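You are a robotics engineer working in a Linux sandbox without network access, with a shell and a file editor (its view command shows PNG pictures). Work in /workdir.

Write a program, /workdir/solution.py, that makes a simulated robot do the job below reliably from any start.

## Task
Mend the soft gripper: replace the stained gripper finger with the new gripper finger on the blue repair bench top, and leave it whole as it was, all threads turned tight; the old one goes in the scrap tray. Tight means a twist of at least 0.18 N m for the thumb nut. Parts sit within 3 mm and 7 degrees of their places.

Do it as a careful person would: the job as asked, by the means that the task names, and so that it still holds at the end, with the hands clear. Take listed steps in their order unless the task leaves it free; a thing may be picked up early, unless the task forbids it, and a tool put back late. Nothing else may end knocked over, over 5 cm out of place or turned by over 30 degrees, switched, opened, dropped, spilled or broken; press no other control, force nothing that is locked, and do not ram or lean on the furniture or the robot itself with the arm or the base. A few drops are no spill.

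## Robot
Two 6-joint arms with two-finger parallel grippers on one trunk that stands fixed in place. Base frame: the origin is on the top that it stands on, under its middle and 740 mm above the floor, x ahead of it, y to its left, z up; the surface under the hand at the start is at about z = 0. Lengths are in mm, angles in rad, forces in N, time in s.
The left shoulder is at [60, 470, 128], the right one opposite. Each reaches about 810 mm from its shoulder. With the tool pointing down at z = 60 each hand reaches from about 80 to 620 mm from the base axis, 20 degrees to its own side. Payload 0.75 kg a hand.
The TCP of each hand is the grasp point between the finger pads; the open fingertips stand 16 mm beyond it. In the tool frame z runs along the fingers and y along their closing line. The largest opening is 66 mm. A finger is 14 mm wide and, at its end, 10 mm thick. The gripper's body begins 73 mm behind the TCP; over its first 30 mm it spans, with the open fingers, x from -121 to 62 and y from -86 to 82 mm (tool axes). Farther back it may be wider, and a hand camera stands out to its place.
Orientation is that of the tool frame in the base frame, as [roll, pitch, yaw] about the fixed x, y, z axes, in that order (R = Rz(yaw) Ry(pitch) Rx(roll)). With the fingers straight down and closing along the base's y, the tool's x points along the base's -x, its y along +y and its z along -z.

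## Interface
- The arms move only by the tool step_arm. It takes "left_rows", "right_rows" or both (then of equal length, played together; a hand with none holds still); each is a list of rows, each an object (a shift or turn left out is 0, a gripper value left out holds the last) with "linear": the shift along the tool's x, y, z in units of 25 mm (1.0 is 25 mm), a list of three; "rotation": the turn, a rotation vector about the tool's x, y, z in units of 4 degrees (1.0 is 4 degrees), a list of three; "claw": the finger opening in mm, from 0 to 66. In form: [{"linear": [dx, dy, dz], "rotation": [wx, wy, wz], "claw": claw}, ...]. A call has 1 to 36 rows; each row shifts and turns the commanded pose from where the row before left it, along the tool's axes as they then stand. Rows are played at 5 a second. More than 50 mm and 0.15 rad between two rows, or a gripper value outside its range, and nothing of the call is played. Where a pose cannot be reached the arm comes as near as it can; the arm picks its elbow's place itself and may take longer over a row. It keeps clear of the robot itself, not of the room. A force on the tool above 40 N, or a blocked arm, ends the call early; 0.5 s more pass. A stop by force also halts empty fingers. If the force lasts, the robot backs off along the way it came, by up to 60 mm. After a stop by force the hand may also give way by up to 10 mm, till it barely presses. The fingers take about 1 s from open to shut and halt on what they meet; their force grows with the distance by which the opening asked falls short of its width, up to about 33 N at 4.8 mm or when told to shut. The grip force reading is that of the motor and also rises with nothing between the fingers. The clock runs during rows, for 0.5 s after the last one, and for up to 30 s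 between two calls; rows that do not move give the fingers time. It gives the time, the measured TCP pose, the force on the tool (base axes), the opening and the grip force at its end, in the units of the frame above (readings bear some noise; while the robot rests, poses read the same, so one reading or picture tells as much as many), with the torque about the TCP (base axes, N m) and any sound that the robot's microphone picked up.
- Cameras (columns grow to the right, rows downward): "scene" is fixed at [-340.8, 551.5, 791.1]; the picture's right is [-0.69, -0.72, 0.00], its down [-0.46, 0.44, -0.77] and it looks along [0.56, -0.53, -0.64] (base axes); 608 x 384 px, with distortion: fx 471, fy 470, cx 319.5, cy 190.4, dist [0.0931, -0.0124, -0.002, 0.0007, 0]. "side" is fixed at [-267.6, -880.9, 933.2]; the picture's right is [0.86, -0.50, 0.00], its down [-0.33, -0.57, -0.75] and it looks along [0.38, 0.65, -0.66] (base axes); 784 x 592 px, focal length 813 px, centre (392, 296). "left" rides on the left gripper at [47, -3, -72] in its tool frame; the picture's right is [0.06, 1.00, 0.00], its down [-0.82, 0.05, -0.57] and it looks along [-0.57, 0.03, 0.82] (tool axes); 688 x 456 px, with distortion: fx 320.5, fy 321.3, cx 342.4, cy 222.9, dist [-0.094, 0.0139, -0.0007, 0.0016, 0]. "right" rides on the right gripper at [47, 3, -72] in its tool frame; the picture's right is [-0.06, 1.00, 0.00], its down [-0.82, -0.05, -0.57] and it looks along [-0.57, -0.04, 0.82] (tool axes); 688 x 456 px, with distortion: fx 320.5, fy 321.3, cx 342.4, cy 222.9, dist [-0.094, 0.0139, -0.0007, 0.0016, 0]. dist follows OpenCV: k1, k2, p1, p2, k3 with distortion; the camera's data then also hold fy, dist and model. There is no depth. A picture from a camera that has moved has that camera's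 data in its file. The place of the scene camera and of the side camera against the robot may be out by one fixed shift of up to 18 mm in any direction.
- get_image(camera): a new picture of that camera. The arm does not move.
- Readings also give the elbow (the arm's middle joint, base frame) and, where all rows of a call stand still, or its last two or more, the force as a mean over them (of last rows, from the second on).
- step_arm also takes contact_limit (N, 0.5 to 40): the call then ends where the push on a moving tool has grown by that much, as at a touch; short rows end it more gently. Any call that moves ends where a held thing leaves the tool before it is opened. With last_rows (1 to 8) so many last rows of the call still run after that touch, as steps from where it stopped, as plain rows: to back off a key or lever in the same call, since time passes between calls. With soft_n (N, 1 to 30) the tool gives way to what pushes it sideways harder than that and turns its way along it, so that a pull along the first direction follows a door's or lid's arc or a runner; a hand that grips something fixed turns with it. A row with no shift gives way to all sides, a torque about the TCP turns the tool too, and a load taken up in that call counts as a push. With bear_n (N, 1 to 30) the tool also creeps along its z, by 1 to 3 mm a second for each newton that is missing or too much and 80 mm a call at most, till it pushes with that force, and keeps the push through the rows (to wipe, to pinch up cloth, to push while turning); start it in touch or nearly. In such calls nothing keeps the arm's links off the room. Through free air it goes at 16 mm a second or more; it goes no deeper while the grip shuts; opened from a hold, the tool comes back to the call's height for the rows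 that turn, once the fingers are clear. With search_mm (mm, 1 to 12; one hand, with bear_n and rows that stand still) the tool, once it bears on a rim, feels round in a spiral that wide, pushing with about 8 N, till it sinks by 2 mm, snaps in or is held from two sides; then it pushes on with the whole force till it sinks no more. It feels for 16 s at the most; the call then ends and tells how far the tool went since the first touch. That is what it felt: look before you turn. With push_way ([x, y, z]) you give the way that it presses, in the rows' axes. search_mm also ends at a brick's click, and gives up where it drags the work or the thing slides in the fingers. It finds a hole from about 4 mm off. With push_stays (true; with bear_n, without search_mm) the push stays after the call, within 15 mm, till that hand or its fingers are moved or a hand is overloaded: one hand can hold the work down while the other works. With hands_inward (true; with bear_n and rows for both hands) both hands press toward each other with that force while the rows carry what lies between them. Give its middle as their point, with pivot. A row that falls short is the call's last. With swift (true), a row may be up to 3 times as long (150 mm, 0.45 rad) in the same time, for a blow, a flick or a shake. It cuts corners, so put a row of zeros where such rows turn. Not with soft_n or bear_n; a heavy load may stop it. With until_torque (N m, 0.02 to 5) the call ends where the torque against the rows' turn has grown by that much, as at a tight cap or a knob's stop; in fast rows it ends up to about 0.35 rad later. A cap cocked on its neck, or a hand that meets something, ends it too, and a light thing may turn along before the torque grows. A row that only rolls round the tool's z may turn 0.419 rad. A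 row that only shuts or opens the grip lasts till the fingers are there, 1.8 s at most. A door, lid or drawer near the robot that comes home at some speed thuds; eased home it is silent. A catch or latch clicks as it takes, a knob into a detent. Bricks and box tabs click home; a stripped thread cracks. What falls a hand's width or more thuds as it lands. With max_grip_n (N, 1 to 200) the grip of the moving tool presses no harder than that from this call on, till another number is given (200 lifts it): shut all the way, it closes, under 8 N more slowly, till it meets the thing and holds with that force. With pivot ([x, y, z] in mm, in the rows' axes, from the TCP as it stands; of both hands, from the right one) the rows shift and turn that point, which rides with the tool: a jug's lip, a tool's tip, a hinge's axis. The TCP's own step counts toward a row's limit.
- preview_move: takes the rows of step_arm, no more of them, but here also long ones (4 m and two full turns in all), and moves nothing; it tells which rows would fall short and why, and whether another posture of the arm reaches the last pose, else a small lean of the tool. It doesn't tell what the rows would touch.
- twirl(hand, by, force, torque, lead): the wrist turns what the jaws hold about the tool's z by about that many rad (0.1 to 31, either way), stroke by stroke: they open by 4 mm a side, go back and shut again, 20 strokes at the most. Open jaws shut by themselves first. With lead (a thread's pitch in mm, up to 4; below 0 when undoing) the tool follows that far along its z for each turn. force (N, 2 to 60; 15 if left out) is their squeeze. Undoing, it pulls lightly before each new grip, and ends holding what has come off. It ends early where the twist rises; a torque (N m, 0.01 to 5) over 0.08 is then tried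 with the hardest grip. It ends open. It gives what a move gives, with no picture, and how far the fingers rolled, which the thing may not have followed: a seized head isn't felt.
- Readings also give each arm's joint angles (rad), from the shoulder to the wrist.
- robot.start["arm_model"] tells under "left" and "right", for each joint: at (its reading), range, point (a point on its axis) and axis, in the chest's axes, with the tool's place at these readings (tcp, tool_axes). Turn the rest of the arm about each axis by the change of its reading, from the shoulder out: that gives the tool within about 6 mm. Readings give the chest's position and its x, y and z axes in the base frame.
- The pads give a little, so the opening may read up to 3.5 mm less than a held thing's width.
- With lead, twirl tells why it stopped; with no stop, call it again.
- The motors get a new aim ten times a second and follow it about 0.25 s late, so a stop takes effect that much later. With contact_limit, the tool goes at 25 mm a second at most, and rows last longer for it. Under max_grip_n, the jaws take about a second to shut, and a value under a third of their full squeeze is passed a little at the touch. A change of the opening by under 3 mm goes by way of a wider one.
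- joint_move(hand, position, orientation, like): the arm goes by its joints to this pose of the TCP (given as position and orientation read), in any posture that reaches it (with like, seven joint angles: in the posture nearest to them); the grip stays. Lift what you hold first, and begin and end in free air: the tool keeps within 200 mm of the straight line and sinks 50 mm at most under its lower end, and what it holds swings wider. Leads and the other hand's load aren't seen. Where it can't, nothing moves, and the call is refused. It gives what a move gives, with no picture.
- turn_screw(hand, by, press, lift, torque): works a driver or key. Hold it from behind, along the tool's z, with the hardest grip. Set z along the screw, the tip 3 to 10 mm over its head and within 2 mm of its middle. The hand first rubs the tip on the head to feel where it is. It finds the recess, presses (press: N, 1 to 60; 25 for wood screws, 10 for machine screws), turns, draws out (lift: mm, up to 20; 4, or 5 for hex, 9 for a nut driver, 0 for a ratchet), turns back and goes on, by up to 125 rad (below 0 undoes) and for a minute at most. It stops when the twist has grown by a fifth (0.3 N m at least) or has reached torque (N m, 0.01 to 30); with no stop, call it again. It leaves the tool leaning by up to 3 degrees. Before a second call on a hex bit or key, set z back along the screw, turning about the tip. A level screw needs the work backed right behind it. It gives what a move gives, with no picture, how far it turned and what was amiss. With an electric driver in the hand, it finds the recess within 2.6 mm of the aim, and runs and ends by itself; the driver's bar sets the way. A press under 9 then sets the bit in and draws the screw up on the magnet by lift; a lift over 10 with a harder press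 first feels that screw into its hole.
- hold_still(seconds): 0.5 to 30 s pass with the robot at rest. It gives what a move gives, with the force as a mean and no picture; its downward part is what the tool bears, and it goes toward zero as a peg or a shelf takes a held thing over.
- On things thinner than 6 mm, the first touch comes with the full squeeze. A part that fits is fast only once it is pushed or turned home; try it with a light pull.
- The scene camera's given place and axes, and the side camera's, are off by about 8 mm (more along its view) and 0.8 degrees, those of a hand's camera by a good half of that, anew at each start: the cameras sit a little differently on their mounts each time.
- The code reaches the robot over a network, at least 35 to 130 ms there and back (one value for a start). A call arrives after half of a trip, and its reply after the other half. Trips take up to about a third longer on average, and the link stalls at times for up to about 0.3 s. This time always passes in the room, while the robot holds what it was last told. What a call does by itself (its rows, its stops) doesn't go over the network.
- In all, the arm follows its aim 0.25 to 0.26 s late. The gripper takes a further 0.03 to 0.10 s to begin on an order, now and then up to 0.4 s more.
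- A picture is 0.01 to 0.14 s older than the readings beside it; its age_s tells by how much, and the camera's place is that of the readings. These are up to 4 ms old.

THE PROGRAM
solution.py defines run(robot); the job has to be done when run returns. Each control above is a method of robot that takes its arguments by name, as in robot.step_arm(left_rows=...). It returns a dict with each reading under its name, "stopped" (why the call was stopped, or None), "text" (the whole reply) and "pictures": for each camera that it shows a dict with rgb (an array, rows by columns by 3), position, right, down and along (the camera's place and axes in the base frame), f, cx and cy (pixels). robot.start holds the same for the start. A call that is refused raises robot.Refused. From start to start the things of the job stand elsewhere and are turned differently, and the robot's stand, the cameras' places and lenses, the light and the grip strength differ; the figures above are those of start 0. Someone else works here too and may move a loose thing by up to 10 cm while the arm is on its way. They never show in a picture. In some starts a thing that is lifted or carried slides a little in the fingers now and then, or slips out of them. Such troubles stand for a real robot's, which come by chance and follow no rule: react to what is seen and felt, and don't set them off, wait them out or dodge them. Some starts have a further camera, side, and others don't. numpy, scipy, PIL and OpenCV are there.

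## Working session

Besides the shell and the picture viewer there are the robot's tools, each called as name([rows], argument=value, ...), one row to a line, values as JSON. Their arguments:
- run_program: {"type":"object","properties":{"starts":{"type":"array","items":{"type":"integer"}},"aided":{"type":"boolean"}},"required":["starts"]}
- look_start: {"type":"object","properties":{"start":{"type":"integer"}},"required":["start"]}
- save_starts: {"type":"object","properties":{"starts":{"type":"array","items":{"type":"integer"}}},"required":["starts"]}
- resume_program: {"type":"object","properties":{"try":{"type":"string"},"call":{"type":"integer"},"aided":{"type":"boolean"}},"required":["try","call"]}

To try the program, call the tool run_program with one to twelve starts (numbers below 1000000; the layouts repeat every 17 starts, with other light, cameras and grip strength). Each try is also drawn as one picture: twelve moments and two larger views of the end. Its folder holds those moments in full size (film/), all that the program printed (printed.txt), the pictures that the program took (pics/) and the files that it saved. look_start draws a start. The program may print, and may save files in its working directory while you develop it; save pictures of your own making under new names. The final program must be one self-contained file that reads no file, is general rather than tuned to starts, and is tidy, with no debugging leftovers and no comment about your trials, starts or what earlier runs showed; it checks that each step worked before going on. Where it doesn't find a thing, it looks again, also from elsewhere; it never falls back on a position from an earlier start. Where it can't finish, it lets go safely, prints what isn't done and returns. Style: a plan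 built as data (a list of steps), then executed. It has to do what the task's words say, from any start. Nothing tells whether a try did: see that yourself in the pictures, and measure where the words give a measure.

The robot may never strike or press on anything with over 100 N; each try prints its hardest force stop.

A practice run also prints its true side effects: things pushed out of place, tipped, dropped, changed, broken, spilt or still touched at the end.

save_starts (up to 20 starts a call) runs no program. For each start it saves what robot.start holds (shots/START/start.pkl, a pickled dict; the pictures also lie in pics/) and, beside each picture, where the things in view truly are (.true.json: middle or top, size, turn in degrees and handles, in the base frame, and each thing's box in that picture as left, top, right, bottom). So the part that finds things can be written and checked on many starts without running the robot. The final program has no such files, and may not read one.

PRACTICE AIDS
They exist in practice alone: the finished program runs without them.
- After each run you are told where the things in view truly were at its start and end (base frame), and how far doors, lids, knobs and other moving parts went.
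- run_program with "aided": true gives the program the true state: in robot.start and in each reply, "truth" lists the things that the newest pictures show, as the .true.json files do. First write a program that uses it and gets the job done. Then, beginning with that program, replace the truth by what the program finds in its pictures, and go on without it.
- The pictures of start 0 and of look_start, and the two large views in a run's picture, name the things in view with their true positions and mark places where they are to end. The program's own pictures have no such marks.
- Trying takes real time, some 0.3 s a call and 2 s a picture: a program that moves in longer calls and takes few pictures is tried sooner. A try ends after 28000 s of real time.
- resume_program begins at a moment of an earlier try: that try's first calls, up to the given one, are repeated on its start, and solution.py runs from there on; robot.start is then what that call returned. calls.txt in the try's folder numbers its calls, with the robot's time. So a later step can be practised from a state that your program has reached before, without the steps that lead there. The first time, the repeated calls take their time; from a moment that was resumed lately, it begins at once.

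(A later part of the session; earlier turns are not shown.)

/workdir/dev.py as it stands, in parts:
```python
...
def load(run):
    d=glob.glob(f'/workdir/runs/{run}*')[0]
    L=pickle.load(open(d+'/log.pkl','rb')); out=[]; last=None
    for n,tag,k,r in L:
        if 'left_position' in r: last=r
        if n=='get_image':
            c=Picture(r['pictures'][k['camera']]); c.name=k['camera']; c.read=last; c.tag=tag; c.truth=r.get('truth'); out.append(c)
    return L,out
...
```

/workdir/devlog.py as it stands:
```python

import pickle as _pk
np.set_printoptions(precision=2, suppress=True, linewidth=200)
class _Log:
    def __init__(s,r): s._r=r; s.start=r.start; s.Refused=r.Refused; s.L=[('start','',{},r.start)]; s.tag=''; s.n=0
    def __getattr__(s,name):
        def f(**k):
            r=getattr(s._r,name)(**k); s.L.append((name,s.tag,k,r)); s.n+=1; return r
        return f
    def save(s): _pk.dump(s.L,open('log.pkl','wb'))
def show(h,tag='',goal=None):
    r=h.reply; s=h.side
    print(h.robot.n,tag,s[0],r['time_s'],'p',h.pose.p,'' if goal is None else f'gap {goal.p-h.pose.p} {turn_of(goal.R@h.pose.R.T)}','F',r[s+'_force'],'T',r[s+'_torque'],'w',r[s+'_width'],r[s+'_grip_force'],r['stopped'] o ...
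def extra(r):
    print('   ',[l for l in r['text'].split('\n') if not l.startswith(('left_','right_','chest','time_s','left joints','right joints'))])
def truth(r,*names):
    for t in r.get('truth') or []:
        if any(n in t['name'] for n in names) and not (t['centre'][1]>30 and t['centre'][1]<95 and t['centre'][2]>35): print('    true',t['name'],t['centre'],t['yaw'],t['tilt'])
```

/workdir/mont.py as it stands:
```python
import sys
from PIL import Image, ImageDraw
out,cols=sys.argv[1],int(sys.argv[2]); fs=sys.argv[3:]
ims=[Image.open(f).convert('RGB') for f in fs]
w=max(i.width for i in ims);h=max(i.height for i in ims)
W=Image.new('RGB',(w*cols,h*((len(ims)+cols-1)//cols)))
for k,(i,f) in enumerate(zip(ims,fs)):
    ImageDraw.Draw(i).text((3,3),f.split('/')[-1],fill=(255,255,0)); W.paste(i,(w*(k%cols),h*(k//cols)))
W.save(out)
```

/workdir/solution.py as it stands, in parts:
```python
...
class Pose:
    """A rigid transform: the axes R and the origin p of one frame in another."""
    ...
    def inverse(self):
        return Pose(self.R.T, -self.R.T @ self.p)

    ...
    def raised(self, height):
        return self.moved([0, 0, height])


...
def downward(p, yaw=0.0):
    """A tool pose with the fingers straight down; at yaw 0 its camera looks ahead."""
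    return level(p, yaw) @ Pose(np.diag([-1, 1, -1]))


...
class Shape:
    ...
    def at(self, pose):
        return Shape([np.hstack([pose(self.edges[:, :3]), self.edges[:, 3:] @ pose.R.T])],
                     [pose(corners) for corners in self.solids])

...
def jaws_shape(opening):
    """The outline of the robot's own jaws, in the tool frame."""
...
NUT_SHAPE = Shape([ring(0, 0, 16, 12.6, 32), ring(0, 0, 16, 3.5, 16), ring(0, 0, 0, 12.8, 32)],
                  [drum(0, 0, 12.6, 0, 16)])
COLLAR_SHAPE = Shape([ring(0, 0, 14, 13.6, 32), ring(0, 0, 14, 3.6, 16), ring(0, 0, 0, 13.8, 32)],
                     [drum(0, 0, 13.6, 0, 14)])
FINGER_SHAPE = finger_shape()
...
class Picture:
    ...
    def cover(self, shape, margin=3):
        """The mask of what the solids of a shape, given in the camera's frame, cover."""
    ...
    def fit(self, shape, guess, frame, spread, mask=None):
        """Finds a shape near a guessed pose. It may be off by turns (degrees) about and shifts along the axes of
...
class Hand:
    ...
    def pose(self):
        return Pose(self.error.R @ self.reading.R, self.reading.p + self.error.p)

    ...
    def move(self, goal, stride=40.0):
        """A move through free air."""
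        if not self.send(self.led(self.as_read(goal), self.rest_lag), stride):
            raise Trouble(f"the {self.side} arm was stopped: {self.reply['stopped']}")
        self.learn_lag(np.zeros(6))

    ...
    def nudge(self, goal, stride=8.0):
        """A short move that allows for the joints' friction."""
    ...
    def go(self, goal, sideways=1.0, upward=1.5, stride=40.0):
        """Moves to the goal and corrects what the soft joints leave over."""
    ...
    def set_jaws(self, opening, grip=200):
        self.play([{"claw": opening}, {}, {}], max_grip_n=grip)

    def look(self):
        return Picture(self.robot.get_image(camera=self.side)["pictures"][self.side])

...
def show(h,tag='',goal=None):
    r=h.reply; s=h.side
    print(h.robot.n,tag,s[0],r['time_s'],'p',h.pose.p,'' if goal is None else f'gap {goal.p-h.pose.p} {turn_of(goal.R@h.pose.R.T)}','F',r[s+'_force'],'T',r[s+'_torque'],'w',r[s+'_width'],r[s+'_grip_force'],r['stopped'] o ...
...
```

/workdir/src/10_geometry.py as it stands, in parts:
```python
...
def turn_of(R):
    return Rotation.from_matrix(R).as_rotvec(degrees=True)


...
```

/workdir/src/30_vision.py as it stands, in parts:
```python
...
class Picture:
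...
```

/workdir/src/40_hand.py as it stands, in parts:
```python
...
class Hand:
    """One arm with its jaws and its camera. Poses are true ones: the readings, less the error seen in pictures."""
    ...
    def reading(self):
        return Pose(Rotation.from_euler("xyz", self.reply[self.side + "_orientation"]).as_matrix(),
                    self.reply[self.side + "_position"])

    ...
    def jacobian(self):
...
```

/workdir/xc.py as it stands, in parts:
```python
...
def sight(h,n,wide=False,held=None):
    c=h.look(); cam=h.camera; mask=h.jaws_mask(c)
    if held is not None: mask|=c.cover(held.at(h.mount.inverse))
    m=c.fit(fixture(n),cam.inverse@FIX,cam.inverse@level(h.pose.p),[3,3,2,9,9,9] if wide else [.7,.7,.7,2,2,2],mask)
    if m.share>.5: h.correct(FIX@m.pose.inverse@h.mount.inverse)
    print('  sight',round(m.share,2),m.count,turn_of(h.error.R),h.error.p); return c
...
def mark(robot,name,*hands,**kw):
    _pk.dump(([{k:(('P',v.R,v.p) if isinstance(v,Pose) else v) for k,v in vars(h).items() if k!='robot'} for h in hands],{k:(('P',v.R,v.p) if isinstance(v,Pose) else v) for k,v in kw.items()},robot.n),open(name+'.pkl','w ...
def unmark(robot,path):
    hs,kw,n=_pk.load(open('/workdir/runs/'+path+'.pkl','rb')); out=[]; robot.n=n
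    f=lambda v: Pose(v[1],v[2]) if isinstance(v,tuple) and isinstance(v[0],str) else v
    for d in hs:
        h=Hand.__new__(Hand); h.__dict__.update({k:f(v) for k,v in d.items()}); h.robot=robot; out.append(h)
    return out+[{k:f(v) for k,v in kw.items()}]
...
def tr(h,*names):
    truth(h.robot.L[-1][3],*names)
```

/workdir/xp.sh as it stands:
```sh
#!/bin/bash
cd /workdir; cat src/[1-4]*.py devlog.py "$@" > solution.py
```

View /workdir/v/a.png

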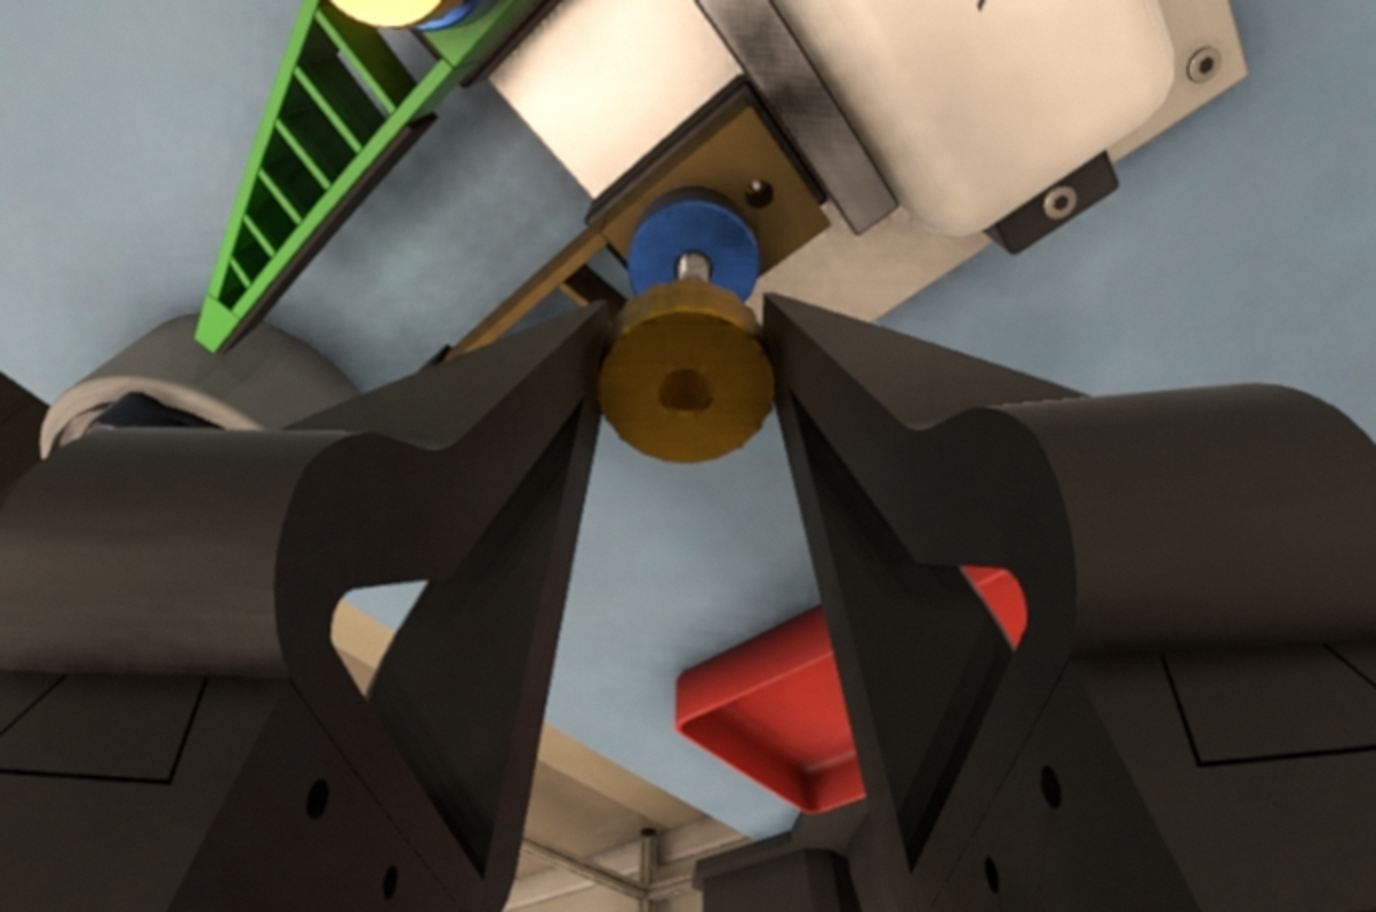

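```bash
cd /workdir && cat >> xc.py <<'EOF'
def in_hand(h,c,shape,guess,spread,mid=(0,0,8)):
    g=h.mount.inverse@guess
    m=c.fit(shape,g,h.mount.inverse@Pose(p=guess(np.array(mid,float))),spread,c.cover(jaws_shape(h.opening).at(h.mount.inverse),1))
    p=h.mount@m.pose; w=h.pose@p
    print('  in hand',round(m.share,2),m.count,p.p,'axis',np.degrees(p.R[:2,2]),'world',w(np.array(mid,float)),round(w.yaw,1)); return p
UP=np.diag([-1.,1,-1])
EOF
cat > e6.py <<'EOF'
def main(robot):
    L,R,kw=unmark(robot,'006_start0/off')
    c=sight(R,2); tr(R,'nut'); in_hand(R,c,NUT_SHAPE,Pose(UP,[0,0,16]),[3,3,.01,2,1,2])
    y=90
    R.move(downward([182,-38,140],y)); R.move(downward([270,-155,130],y)); 
    g=downward([270,-155,45],y); R.move(g,20); show(R,'above',g); c=sight(R,2); tr(R,'nut'); in_hand(R,c,NUT_SHAPE,Pose(UP,[0,0,16]),[3,3,.01,2,1,2])
    g=downward([270,-155,15],y); R.nudge(g); show(R,'down',g); sight(R,2); tr(R,'nut')
    R.set_jaws(40); show(R,'open',g); sight(R,2); tr(R,'nut')
    R.move(downward([270,-155,130],y)); sight(R,2); tr(R,'nut')
    R.move(downward([182,-38,130],0)); c=sight(R,2)
    g=downward([182,-38,95],0); R.go(g); show(R,'above',g); sight(R,2)
    g=downward([182,-38,69],0); R.nudge(g); show(R,'at',g)
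    R.set_jaws(0); show(R,'shut',g); c=sight(R,1); tr(R,'collar'); in_hand(R,c,COLLAR_SHAPE,Pose(UP,[0,0,19]),[3,3,.01,2,1,2],(0,0,7))
    g=R.pose.raised(40); R.nudge(g); show(R,'up',g); c=sight(R,1); tr(R,'collar'); in_hand(R,c,COLLAR_SHAPE,Pose(UP,[0,0,19]),[3,3,.01,2,1,2],(0,0,7))
    mark(robot,'collar',L,R)
    R.move(downward([182,-38,130],45)); R.move(downward([210,-155,130],y))
    g=downward([210,-155,48],y); R.move(g,20); show(R,'above',g); c=sight(R,1); tr(R,'collar'); in_hand(R,c,COLLAR_SHAPE,Pose(UP,[0,0,19]),[3,3,.01,2,1,2],(0,0,7))
    g=downward([210,-155,18],y); R.nudge(g); show(R,'down',g)
    R.set_jaws(40); sight(R,1); tr(R,'collar')
    R.move(downward([210,-155,130],y)); sight(R,1); tr(R,'collar','nut')
    R.set_jaws(50)
    R.move(downward([182,-38,130],0)); c=sight(R,1)
    g=downward([185,-38,85],0); R.go(g); show(R,'above',g); sight(R,1)
    g=downward([185,-38,49],0); R.nudge(g); show(R,'at',g); sight(R,1)
    R.set_jaws(0); show(R,'shut',g); c=sight(R,0); tr(R,'stained')
    g=R.pose.raised(55); R.nudge(g); show(R,'up',g); c=sight(R,0); tr(R,'stained')
    in_hand(R,c,FINGER_SHAPE,Pose(UP,[3,0,19]),[3,3,3,3,1,3],(-43.5,0,10))
    mark(robot,'finger',L,R)
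    R.move(downward([185,-38,140],0)); R.move(downward([165,-280,140],0)); R.look(); tr(R,'stained','tray')
    g=downward([165,-280,55],0); R.move(g,20); show(R,'above',g)
    g=downward([165,-280,23],0); R.nudge(g); show(R,'down',g)
    R.set_jaws(50); R.move(downward([165,-280,140],0)); R.look(); tr(R,'stained','tray')
    R.set_jaws(66)
    for p,y in (([182,-38,130],0),([182,-38,100],60),([170,-38,100],120),([182,-38,100],-60)):
        R.move(downward(p,y)); sight(R,0)
    R.move(downward([250,-250,200],0))
    mark(robot,'bare',L,R)
EOF
./xp.sh xc.py e6.py; python3 -c "import ast;ast.parse(open('solution.py').read())"
```

```text
(no output)
```

resume_program(try="006_start0", call=73, aided=true)

```text
start 0: the program ran to its end; ended at 342 s after 66 calls; force stops 0; side effects: none; picture: runs/007_start0/film.png
truly, at the start (base frame, mm): gripper finger middle [139.0, 37.0, 40.0], turned 90.0 degrees; gripper finger middle [216.0, 254.0, 10.0], turned 141.0 degrees; clamp collar middle [182.0, 38.0, 57.0], turned -90.0 degrees; clamp collar middle [182.0, -38.0, 57.0], turned -90.0 degrees; thumb nut middle [182.0, 38.0, 72.0], turned -90.0 degrees; thumb nut middle [182.0, -38.0, 72.0], turned -90.0 degrees; stained gripper finger middle [138.0, -37.0, 40.0], turned -90.0 degrees; grip scrap top [120.0, -280.0, 4.0], turned -90.0 degrees; scrap tray middle [120.0, -280.0, 15.0], turned -90.0 degrees; leaflet middle [486.0, 320.0, 133.0], turned -84.0 degrees
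truly, at the end (base frame, mm): gripper finger middle [139.0, 37.0, 40.0], turned 90.0 degrees; gripper finger middle [216.0, 254.0, 10.0], turned 141.0 degrees; clamp collar middle [182.0, 38.0, 57.0], turned -90.0 degrees; clamp collar middle [212.0, -160.0, 7.0], turned 0.0 degrees; thumb nut middle [182.0, 38.0, 72.0], turned -90.0 degrees; thumb nut middle [272.0, -155.0, 8.0], turned -160.0 degrees; stained gripper finger middle [119.0, -279.0, 14.0], turned -90.0 degrees; grip scrap top [120.0, -280.0, 4.0], turned -90.0 degrees; scrap tray middle [120.0, -280.0, 15.0], turned -90.0 degrees; leaflet middle [486.0, 320.0, 133.0], turned -84.0 degrees
 -9.17] [-1.45  0.35 -0.25] F [0.3, 0.9, 2.4] T [-0.08, 0.1, -0.02] w 26.9 33.4 
  sight 0.73 268 [ 1.61  0.84 -1.3 ] [-4.62  3.71  0.23]
    true clamp collar [210.0, -155.0, 45.0] 0.0 2
  in hand 0.76 55 [ 0.04 -0.2  19.1 ] axis [0.63 2.25] world [ 210.04 -154.03   44.82] 89.5
101 down r 255.0 p [ 211.38 -159.09   18.73] gap [-1.38  4.09 -0.73] [ 0.11 -0.06  0.61] F [-1.7, -3.3, 15.8] T [-0.13, 0.09, -0.02] w 26.9 32.9 
  sight 0.84 70 [ 2.24  0.64 -1.37] [-3.94  1.83  0.07]
    true clamp collar [212.0, -160.0, 7.0] 0.0 0
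  sight 0.69 416 [ 1.86  0.78 -0.71] [-5.5   3.77 -0.25]
    true clamp collar [212.0, -160.0, 7.0] 0.0 0
    true thumb nut [272.0, -155.0, 8.0] -160.0 0
  sight 0.79 414 [ 1.76  1.34 -0.53] [-5.58  3.46  0.1 ]
113 above r 283.3 p [185.42 -34.64  87.1 ] gap [-0.42 -3.36 -2.1 ] [-0.71  0.1  -0.06] F [0.7, 2.0, -0.6] T [-0.15, -0.01, -0.04] w 49.9 0.2 
  sight 0.74 321 [ 1.62  1.51 -0.73] [-4.48  3.26  0.26]
115 at r 289.5 p [185.32 -38.64  48.56] gap [-0.32  0.64  0.44] [-0.05  0.1   0.15] F [0.5, 0.3, 1.0] T [-0.07, 0.03, -0.02] w 49.9 0.1 
  sight 0.69 206 [ 1.63  1.5  -1.  ] [-4.48  3.4  -0.16]
117 shut r 292.1 p [185.22 -38.6   47.84] gap [-0.22  0.6   1.16] [0.07 0.22 0.42] F [0.3, -1.0, 5.0] T [0.06, 0.13, 0.04] w 30.9 33.0 
  sight 0.62 116 [ 1.13  1.06 -1.  ] [-4.55  4.1  -0.43]
    true stained gripper finger [138.0, -38.0, 40.0] -90.0 0
119 up r 298.5 p [185.25 -37.    99.57] gap [-0.1 -0.9  3. ] [ 0.52 -0.12  0.18] F [0.0, 0.8, -3.5] T [0.11, -0.03, 0.0] w 30.9 33.3 
  sight 0.69 257 [ 1.76  1.46 -0.7 ] [-4.69  3.06  0.03]
    true stained gripper finger [138.0, -37.0, 92.0] -90.0 0
  in hand 0.8 82 [ 2.94 -0.12 18.46] axis [-1.87 -0.15] world [139.04 -38.42  92.87] 0.2
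MARK finger 120
    true stained gripper finger [115.0, -273.0, 142.0] -89.0 1
    true scrap tray [120.0, -280.0, 15.0] -90.0 0
124 above r 306.4 p [ 166.71 -279.54   61.83] gap [-1.71 -0.46 -6.83] [-1.16  0.16 -0.  ] F [-0.5, 0.8, 1.5] T [-0.08, 0.04, -0.05] w 30.9 33.2 
125 down r 309.2 p [ 165.01 -281.44   22.03] gap [-0.01  1.44  0.97] [ 0.04  0.22 -0.05] F [0.6, 0.6, 7.1] T [-0.07, 0.41, 0.03] w 30.9 33.3 
    true stained gripper finger [119.0, -279.0, 14.0] -90.0 0
    true scrap tray [120.0, -280.0, 15.0] -90.0 0
  sight 0.79 332 [ 1.68  1.45 -0.44] [-5.24  3.14  0.01]
  sight 0.77 341 [ 1.79  1.43 -0.52] [-5.2   3.29  0.09]
  sight 0.77 235 [ 2.06  1.19 -0.83] [-5.69  2.58  0.01]
  sight 0.94 96 [ 2.02  1.22 -0.55] [-5.37  2.67  0.59]
MARK bare 139
```

```bash
cd /workdir; cat runs/007_start0/printed.txt | head -40; ls runs/007_start0/pics/*.png
```

```text
  sight 0.76 325 [ 1.7   1.39 -0.76] [-5.2   3.06 -0.07]
    true thumb nut [181.0, -36.0, 108.0] -16.0 1
  in hand 0.59 53 [ 0.53 -0.13 16.61] axis [-2.92 -0.07] world [181.46 -35.88 108.61] -126.3
77 above r 199.6 p [ 270.5  -153.24   54.33] gap [-0.5  -1.76 -9.33] [-1.25  0.49  0.09] F [0.7, 0.5, 0.1] T [-0.05, 0.09, -0.04] w 24.4 33.3 
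  sight 0.34 94 [ 1.7   1.39 -0.76] [-5.2   3.06 -0.07]
    true thumb nut [272.0, -152.0, 45.0] -160.0 2
  in hand 0.58 50 [-0.   -0.1  16.77] axis [0.2  1.05] world [ 270.53 -153.07   45.57] 89.9
79 down r 203.9 p [ 269.5  -155.54   16.93] gap [ 0.5   0.54 -1.93] [ 0.01  0.15 -0.11] F [-1.8, -4.0, 14.5] T [-0.13, 0.18, -0.01] w 24.8 33.2 
  sight 0.26 67 [ 1.7   1.39 -0.76] [-5.2   3.06 -0.07]
    true thumb nut [272.0, -155.0, 8.0] -160.0 1
81 open r 207.1 p [ 269.8  -155.44   16.93] gap [ 0.2   0.44 -1.93] [ 0.01  0.2  -0.06] F [-0.5, -1.6, 0.4] T [0.07, 0.02, -0.02] w 39.6 0.1 
  sight 0.55 73 [ 1.69  0.69 -1.23] [-2.94  3.8  -0.06]
    true thumb nut [272.0, -155.0, 8.0] -160.0 0
  sight 0.75 187 [ 2.02  0.95 -0.79] [-3.89  4.04  0.26]
    true thumb nut [272.0, -155.0, 8.0] -160.0 0
  sight 0.74 448 [ 1.68  1.33 -0.49] [-5.49  3.34 -0.09]
90 above r 228.8 p [182.81 -38.26  94.31] gap [-0.81  0.26  0.69] [-0.1   0.11  0.19] F [0.0, 2.7, 0.2] T [-0.01, 0.06, -0.03] w 39.6 0.1 
  sight 0.68 373 [ 1.67  0.83 -0.62] [-5.84  3.33  0.03]
92 at r 232.7 p [182.16 -37.87  69.63] gap [-0.16 -0.13 -0.63] [ 0.14 -0.2   0.25] F [0.5, 1.5, 2.3] T [-0.11, 0.02, 0.01] w 39.6 0.1 
93 shut r 234.4 p [181.56 -38.17  68.43] gap [0.44 0.17 0.57] [ 0.03 -0.2   0.25] F [0.3, 1.5, 6.3] T [-0.13, 0.0, -0.02] w 26.9 32.6 
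  sight 0.68 251 [ 1.72  1.48 -0.76] [-4.55  3.63  0.13]
    true clamp collar [182.0, -38.0, 57.0] -90.0 0
  in hand 0.75 52 [ 0.4  -0.08 18.01] axis [-0.09 -0.1 ] world [182.3  -37.95  57.53] -0.4
95 up r 240.5 p [182.85 -35.77 106.93] gap [ 0.  -2.1  1.6] [ 0.12 -0.12  0.05] F [0.9, -0.5, -3.4] T [0.08, -0.05, 0.0] w 26.9 32.6 
  sight 0.69 348 [ 1.73  1.59 -0.52] [-4.59  3.05  0.47]
    true clamp collar [182.0, -36.0, 96.0] -90.0 0
  in hand 0.92 53 [ 0.06 -0.15 18.81] axis [3.07 0.67] world [182.15 -36.44  95.46] -0.2
MARK collar 96
99 above r 250.1 p [ 209.91 -154.85   57.17] gap [ 0.09 -0.15 -9.17] [-1.45  0.35 -0.25] F [0.3, 0.9, 2.4] T [-0.08, 0.1, -0.02] w 26.9 33.4 
  sight 0.73 268 [ 1.61  0.84 -1.3 ] [-4.62  3.71  0.23]
    true clamp collar [210.0, -155.0, 45.0] 0.0 2
  in hand 0.76 55 [ 0.04 -0.2  19.1 ] axis [0.63 2.25] world [ 210.04 -154.03   44.82] 89.5
101 down r 255.0 p [ 211.38 -159.09   18.73] gap [-1.38  4.09 -0.73] [ 0.11 -0.06  0.61] F [-1.7, -3.3, 15.8] T [-0.13, 0.09, -0.02] w 26.9 32.9 
  sight 0.84 70 [ 2.24  0.64 -1.37] [-3.94  1.83  0.07]
    true clamp collar [212.0, -160.0, 7.0] 0.0 0
  sight 0.69 416 [ 1.86  0.78 -0.71] [-5.5   3.77 -0.25]
    true clamp collar [212.0, -160.0, 7.0] 0.0 0
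    true thumb nut [272.0, -155.0, 8.0] -160.0 0
  sight 0.79 414 [ 1.76  1.34 -0.53] [-5.58  3.46  0.1 ]
113 above r 283.3 p [185.42 -34.64  87.1 ] gap [-0.42 -3.36 -2.1 ] [-0.71  0.1  -0.06] F [0.7, 2.0, -0.6] T [-0.15, -0.01, -0.04] w 49.9 0.2 
runs/007_start0/pics/101_right.png
runs/007_start0/pics/102_right.png
runs/007_start0/pics/107_right.png
runs/007_start0/pics/109_right.png
runs/007_start0/pics/111_right.png
runs/007_start0/pics/114_right.png
runs/007_start0/pics/116_right.png
runs/007_start0/pics/122_right.png
runs/007_start0/pics/125_right.png
runs/007_start0/pics/128_right.png
runs/007_start0/pics/132_right.png
runs/007_start0/pics/136_right.png
runs/007_start0/pics/138_right.png
runs/007_start0/pics/141_right.png
runs/007_start0/pics/148_right.png
runs/007_start0/pics/151_right.png
runs/007_start0/pics/153_right.png
runs/007_start0/pics/155_right.png
runs/007_start0/pics/158_right.png
runs/007_start0/pics/164_right.png
runs/007_start0/pics/167_right.png
runs/007_start0/pics/170_right.png
runs/007_start0/pics/172_right.png
runs/007_start0/pics/175_right.png
```

View /workdir/runs/007_start0/film.png

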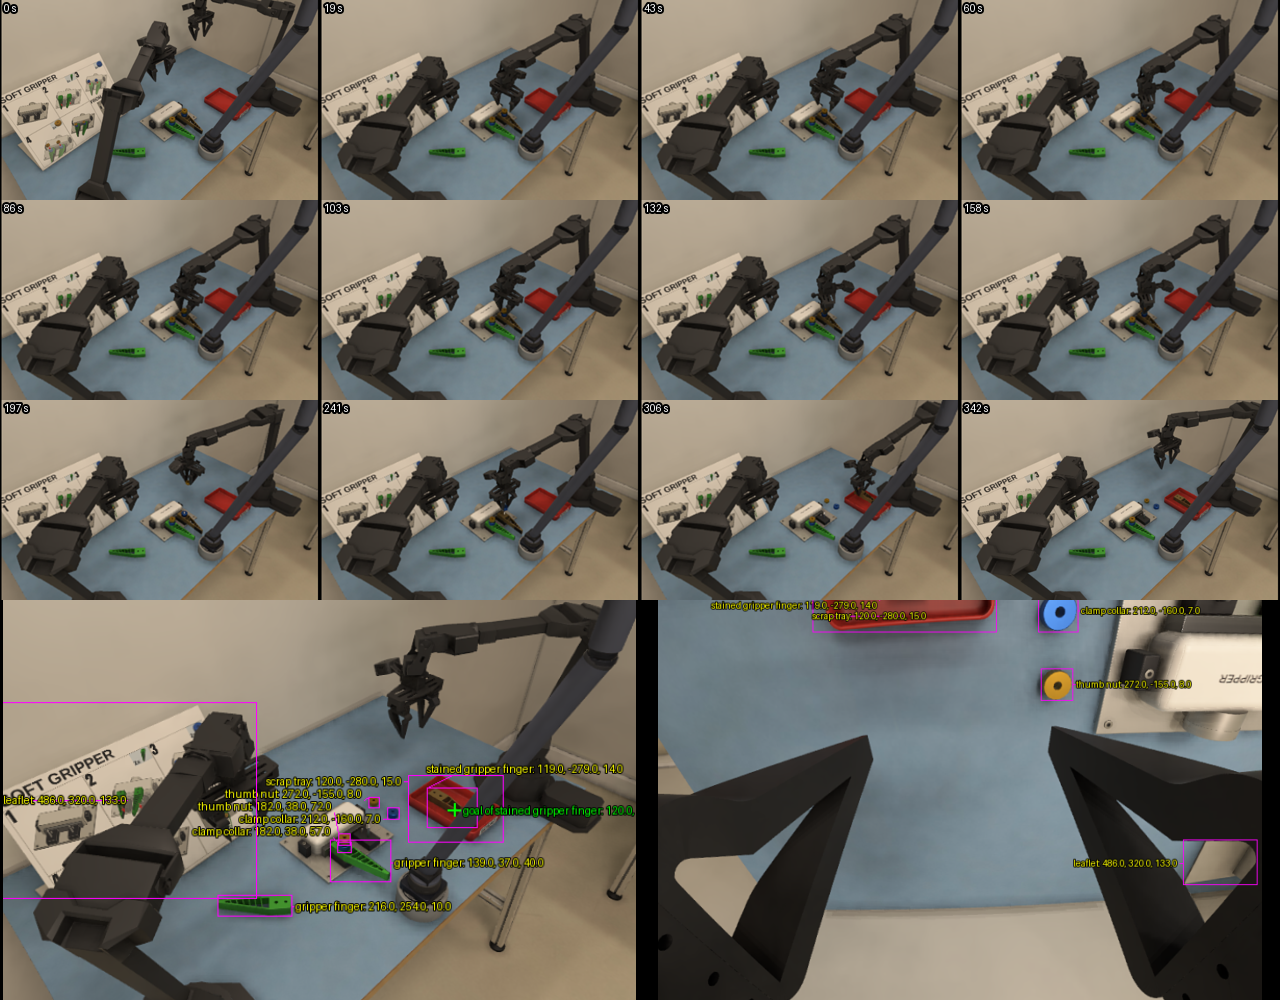

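```bash
cd /workdir && P=runs/007_start0/pics; python3 mont.py v/a.png 2 $P/167_right.png $P/170_right.png $P/172_right.png $P/175_right.png $P/155_right.png $P/132_right.png;  python3 mont.py v/b.png 2 $P/102_right.png $P/107_right.png $P/109_right.png $P/111_right.png $P/136_right.png $P/141_right.png
```

```text
(no output)
```

View /workdir/v/a.png

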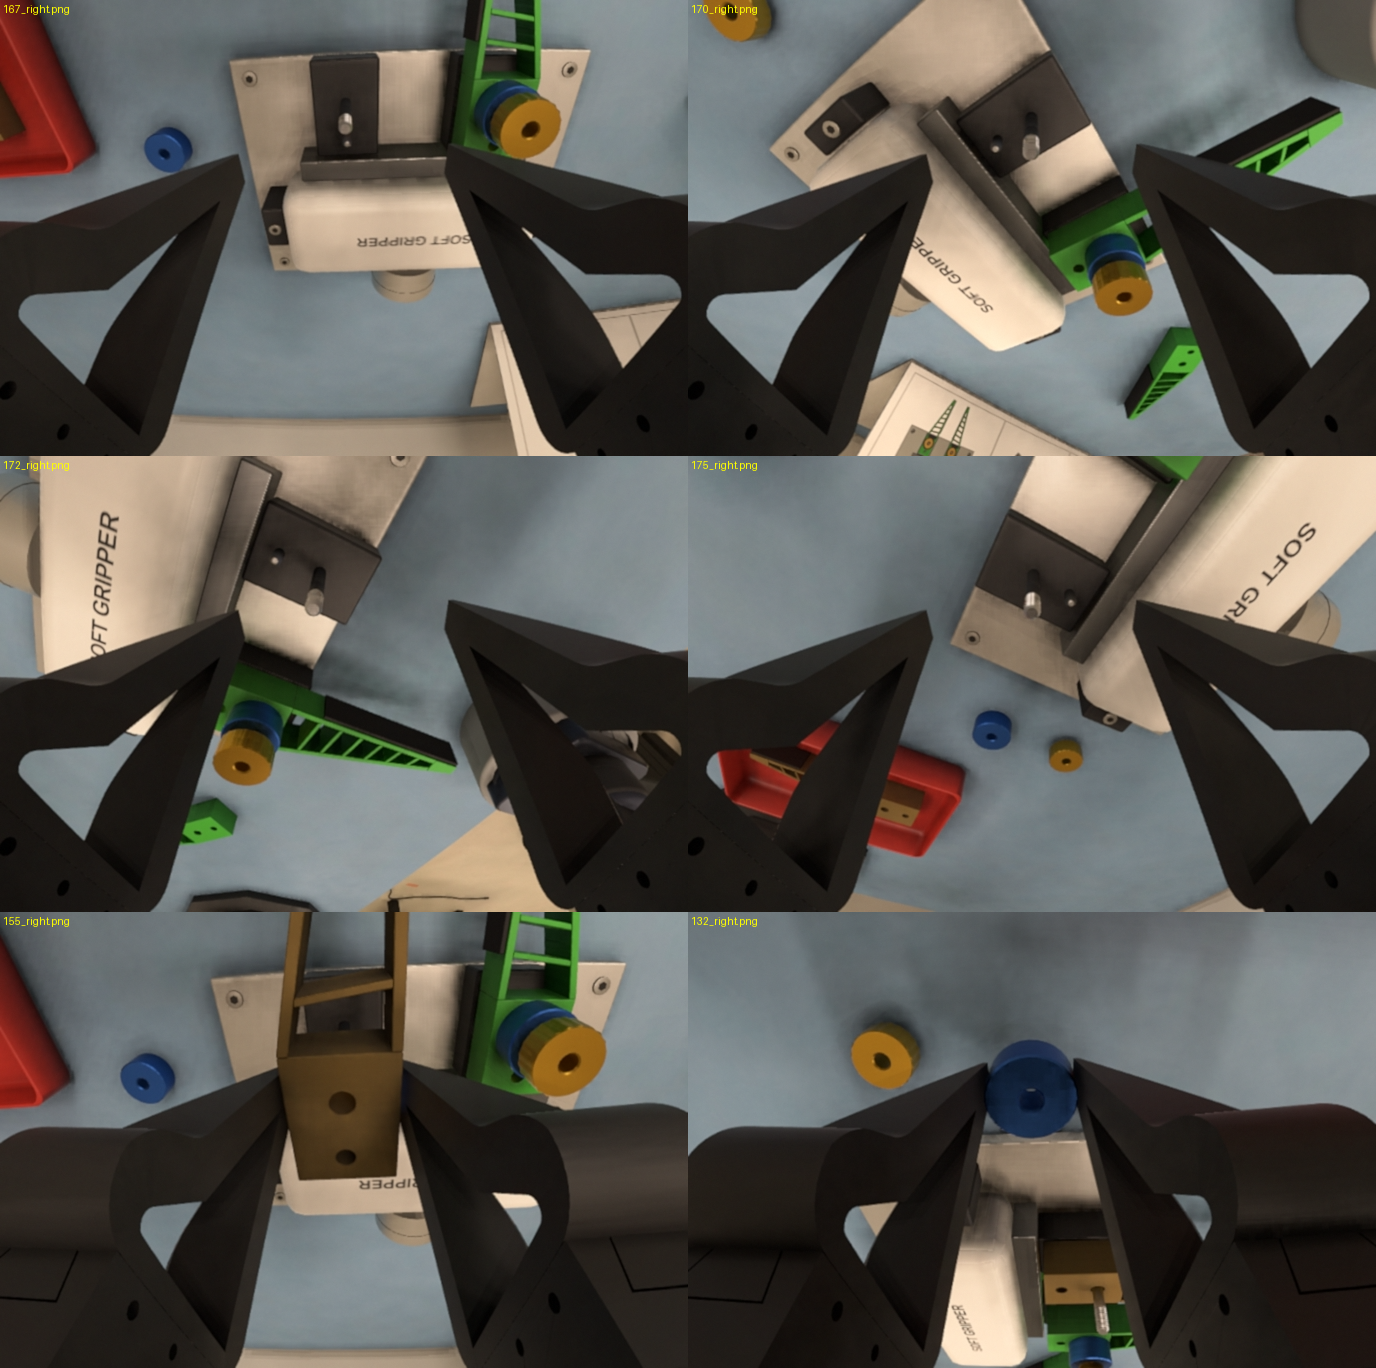

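View /workdir/v/b.png

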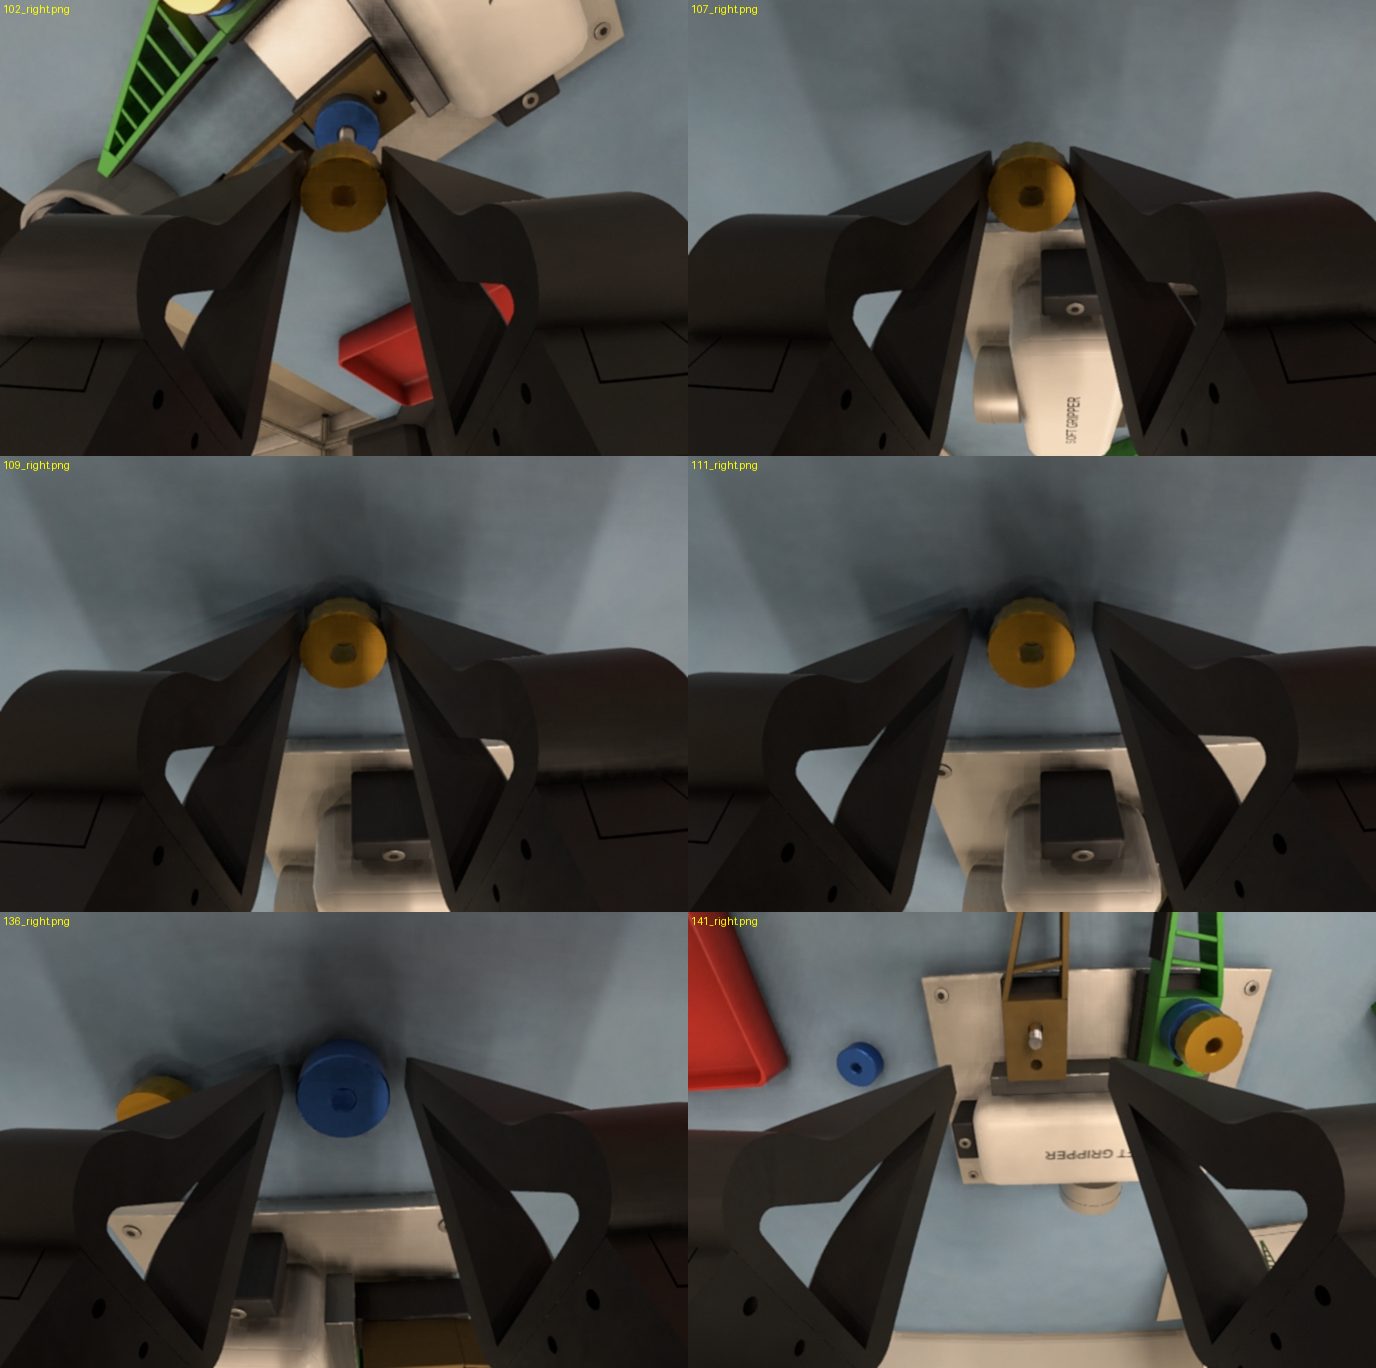

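```bash
cd /workdir && python3 -c "
from PIL import Image
P='runs/007_start0/pics/'
cr=[('170',(290,90,410,210)),('172',(240,60,360,180)),('175',(290,70,410,190)),('132',(350,330,470,450)),('155',(285,150,405,270)),('132',(285,115,405,235))]
W=Image.new('RGB',(1440,960))
for i,(n,b) in enumerate(cr): W.paste(Image.open(P+n+'_right.png').crop(b).point(lambda v:int(255*(v/255)**.6)).resize((480,480),Image.BICUBIC),(480*(i%3),480*(i//3)))
W.save('v/a.png')"
```

```text
(no output)
```

View /workdir/v/a.png

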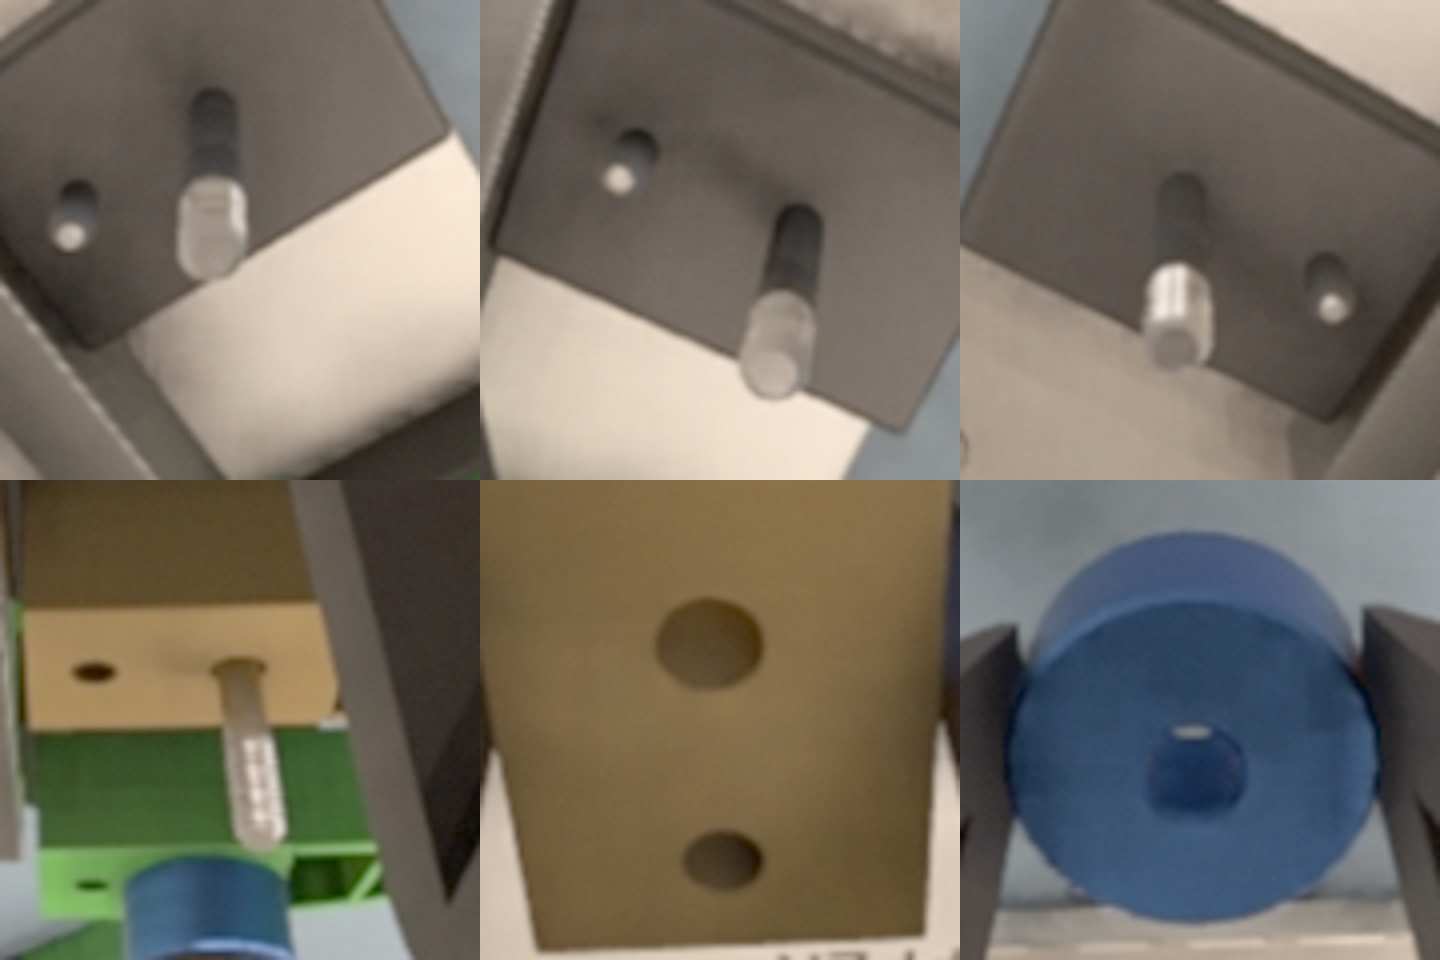

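```bash
cd /workdir && cat lagan.py; cat > t11.py <<'EOF'
exec(open('dev.py').read())
L,C=load('007')
class Rb: pass
st=pickle.load(open('shots/0/start.pkl','rb'))
rb=Rb(); rb.start=st
h=Hand(rb,'right')
t0=None
for n,tag,k,r in L:
    if 'right_position' in r:
        h.reply=r
        if n=='step_arm' and h.reading.p[2]<120:
            J=h.jacobian()
            print(r['time_s'],h.reading.p,'dq per -10mm z',np.linalg.solve(J,[0,0,-10,0,0,0])*1000)
    if n=='get_image':
        p=Picture(r['pictures']['right']).pose
        m=h.reading.inverse@p
        print('    pic',r.get('time_s'),m.p,turn_of(m.R), list(r.keys()) if t0 is None else ''); t0=1
EOF
python3 t11.py
```

```text
from dev import *
import sys
def rpy(o): return Rotation.from_euler('xyz',o).as_matrix()
L=pickle.load(open(glob.glob(f'runs/{sys.argv[1]}*')[0]+'/log.pkl','rb')); st=L[0][3]
class Rb: start=st
H={h:Hand(Rb,h) for h in('left','right')}; prev={}
for i,(n,tag,k,r) in enumerate(L):
    if n!='step_arm': continue
    h=H['left' if 'left_rows' in k else 'right']
    for row in k[h.side+'_rows']: h.command=h.command@Pose(turn(np.array(row.get('rotation',[0,0,0]))*4),np.array(row.get('linear',[0,0,0]))*25)
    b=h.reading; h.reply=r
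    print(i,h.side[0],len(k[h.side+'_rows']),'dq',np.round(-h.joint_steps(b)*1000).astype(int).clip(-99,99),'lag',(h.joint_steps(h.command)*1000).round(0),h.reading.p)
    pic None [ 47.94   2.84 -71.57] [-26.81 -28.59  90.17] ['stopped', 'text', 'taken', 'truth', 'pictures']
199.6 [ 275.7 -156.3   54.4] dq per -10mm z [  0.    16.99  13.86  -0.72 -30.83   1.37]
    pic None [ 46.92   2.42 -71.54] [-26.88 -28.43  90.18] 
203.9 [ 274.7 -158.6   17. ] dq per -10mm z [  0.    20.14   9.83  -1.05 -29.93   1.76]
    pic None [ 47.31   2.36 -71.7 ] [-27.01 -28.57  90.23] 
207.1 [ 275.  -158.5   17. ] dq per -10mm z [  0.    20.14   9.83  -1.15 -29.93   1.91]
    pic None [ 47.3    2.65 -71.41] [-26.93 -28.61  90.21] 
    pic None [ 47.66   2.45 -71.68] [-26.98 -28.55  90.26] 
    pic None [ 47.04   3.15 -71.54] [-26.8  -28.45  90.2 ] 
220.7 [187.8 -40.9  92.6] dq per -10mm z [  0.    10.34  18.54  -0.24 -28.87   0.9 ]
223.5 [188.3 -42.1  93.8] dq per -10mm z [  0.    10.34  18.67  -0.32 -28.98   1.12]
225.8 [186.8 -39.9  96.4] dq per -10mm z [  0.    10.1   18.97  -0.22 -29.06   0.79]
228.8 [188.3 -41.6  94.4] dq per -10mm z [  0.    10.33  18.69  -0.29 -29.01   1.  ]
    pic None [ 47.1    3.1  -71.41] [-26.87 -28.46  90.18] 
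232.7 [188.  -41.2  69.6] dq per -10mm z [  0.    12.33  15.83  -0.19 -28.16   0.57]
234.4 [187.4 -41.5  68.4] dq per -10mm z [  0.    12.44  15.69  -0.18 -28.13   0.51]
    pic None [ 46.78   3.2  -71.64] [-26.83 -28.37  90.16] 
240.5 [187.4 -39.4 106.8] dq per -10mm z [  0.     9.01  20.39  -0.11 -29.4    0.48]
    pic None [ 47.03   2.8  -71.75] [-26.83 -28.41  90.21] 
250.1 [ 214.5 -157.9   56.7] dq per -10mm z [  0.    18.32  14.49  -0.82 -32.78   1.49]
    pic None [ 47.4    2.24 -71.68] [-26.95 -28.48  90.25] 
255.0 [ 216.  -162.8   18.5] dq per -10mm z [  0.    21.91  10.25  -0.85 -32.14   1.36]
257.7 [ 216.  -162.6   18.4] dq per -10mm z [  0.    21.91  10.25  -0.8  -32.14   1.28]
    pic None [ 47.39   2.25 -71.74] [-26.97 -28.56  90.23] 
260.5 [ 212.8 -158.   118.7] dq per -10mm z [  0.    11.65  20.79  -0.29 -32.43   0.95]
    pic None [ 47.28   2.53 -71.22] [-26.83 -28.52  90.2 ] 
262.8 [ 212.7 -157.7  119.1] dq per -10mm z [  0.    11.59  20.85  -0.31 -32.43   1.02]
    pic None [ 47.2    3.33 -71.61] [-26.88 -28.43  90.23] 
270.0 [188.6 -39.3  89.6] dq per -10mm z [  0.    10.63  18.19  -0.27 -28.81   0.9 ]
271.9 [192.4 -42.4  81.3] dq per -10mm z [  0.    11.32  17.22  -0.32 -28.53   1.05]
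275.5 [189.7 -40.5  85.6] dq per -10mm z [  0.    10.99  17.69  -0.3  -28.67   0.99]
279.4 [190.1 -44.1  82.1] dq per -10mm z [  0.    11.31  17.27  -0.3  -28.56   0.99]
283.3 [191.  -38.1  87. ] dq per -10mm z [  0.    10.79  17.95  -0.29 -28.72   0.93]
    pic None [ 46.98   3.28 -71.67] [-26.81 -28.55  90.24] 
289.5 [189.8 -41.9  48.3] dq per -10mm z [  0.    14.18  13.25  -0.45 -27.42   1.11]
    pic None [ 46.87   3.25 -71.46] [-26.77 -28.45  90.24] 
292.1 [189.7 -42.   48. ] dq per -10mm z [  0.    14.18  13.25  -0.49 -27.42   1.2 ]
    pic None [ 47.12   3.41 -71.58] [-26.86 -28.48  90.25] 
298.5 [189.8 -41.1 100. ] dq per -10mm z [  0.     9.69  19.47  -0.29 -29.14   1.14]
    pic None [ 46.77   3.11 -71.71] [-26.87 -28.48  90.26] 
    pic None [ 47.1    3.05 -71.8 ] [-26.8  -28.42  90.2 ] 
306.4 [ 171.4 -282.6   61.8] dq per -10mm z [  0.    24.43  19.07  -1.07 -43.47   1.86]
309.2 [ 169.7 -284.5   22. ] dq per -10mm z [  0.    32.05  14.15  -2.61 -46.13   3.74]
311.9 [ 169.8 -284.4   22. ] dq per -10mm z [  0.    32.05  14.15  -2.61 -46.13   3.74]
    pic None [ 46.98   3.05 -71.39] [-26.85 -28.43  90.16] 
    pic None [ 47.05   3.2  -71.5 ] [-26.82 -28.47  90.14] 
323.1 [188.6 -39.2  97.6] dq per -10mm z [  0.     9.85  19.21  -0.25 -29.05   0.93]
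    pic None [ 47.15   2.67 -71.61] [-26.95 -28.47  90.16] 
327.5 [176.5 -40.9  92.2] dq per -10mm z [  0.    10.41  18.5   -0.27 -28.89   0.99]
    pic None [ 47.35   2.36 -71.42] [-26.92 -28.6   90.2 ] 
336.2 [187.4 -42.6  96.5] dq per -10mm z [  0.     9.99  19.08  -0.22 -29.05   0.84]
337.4 [187.9 -42.5  96.7] dq per -10mm z [  0.     9.99  19.08  -0.23 -29.05   0.9 ]
    pic None [ 47.66   3.42 -71.64] [-26.79 -28.52  90.27] 
```

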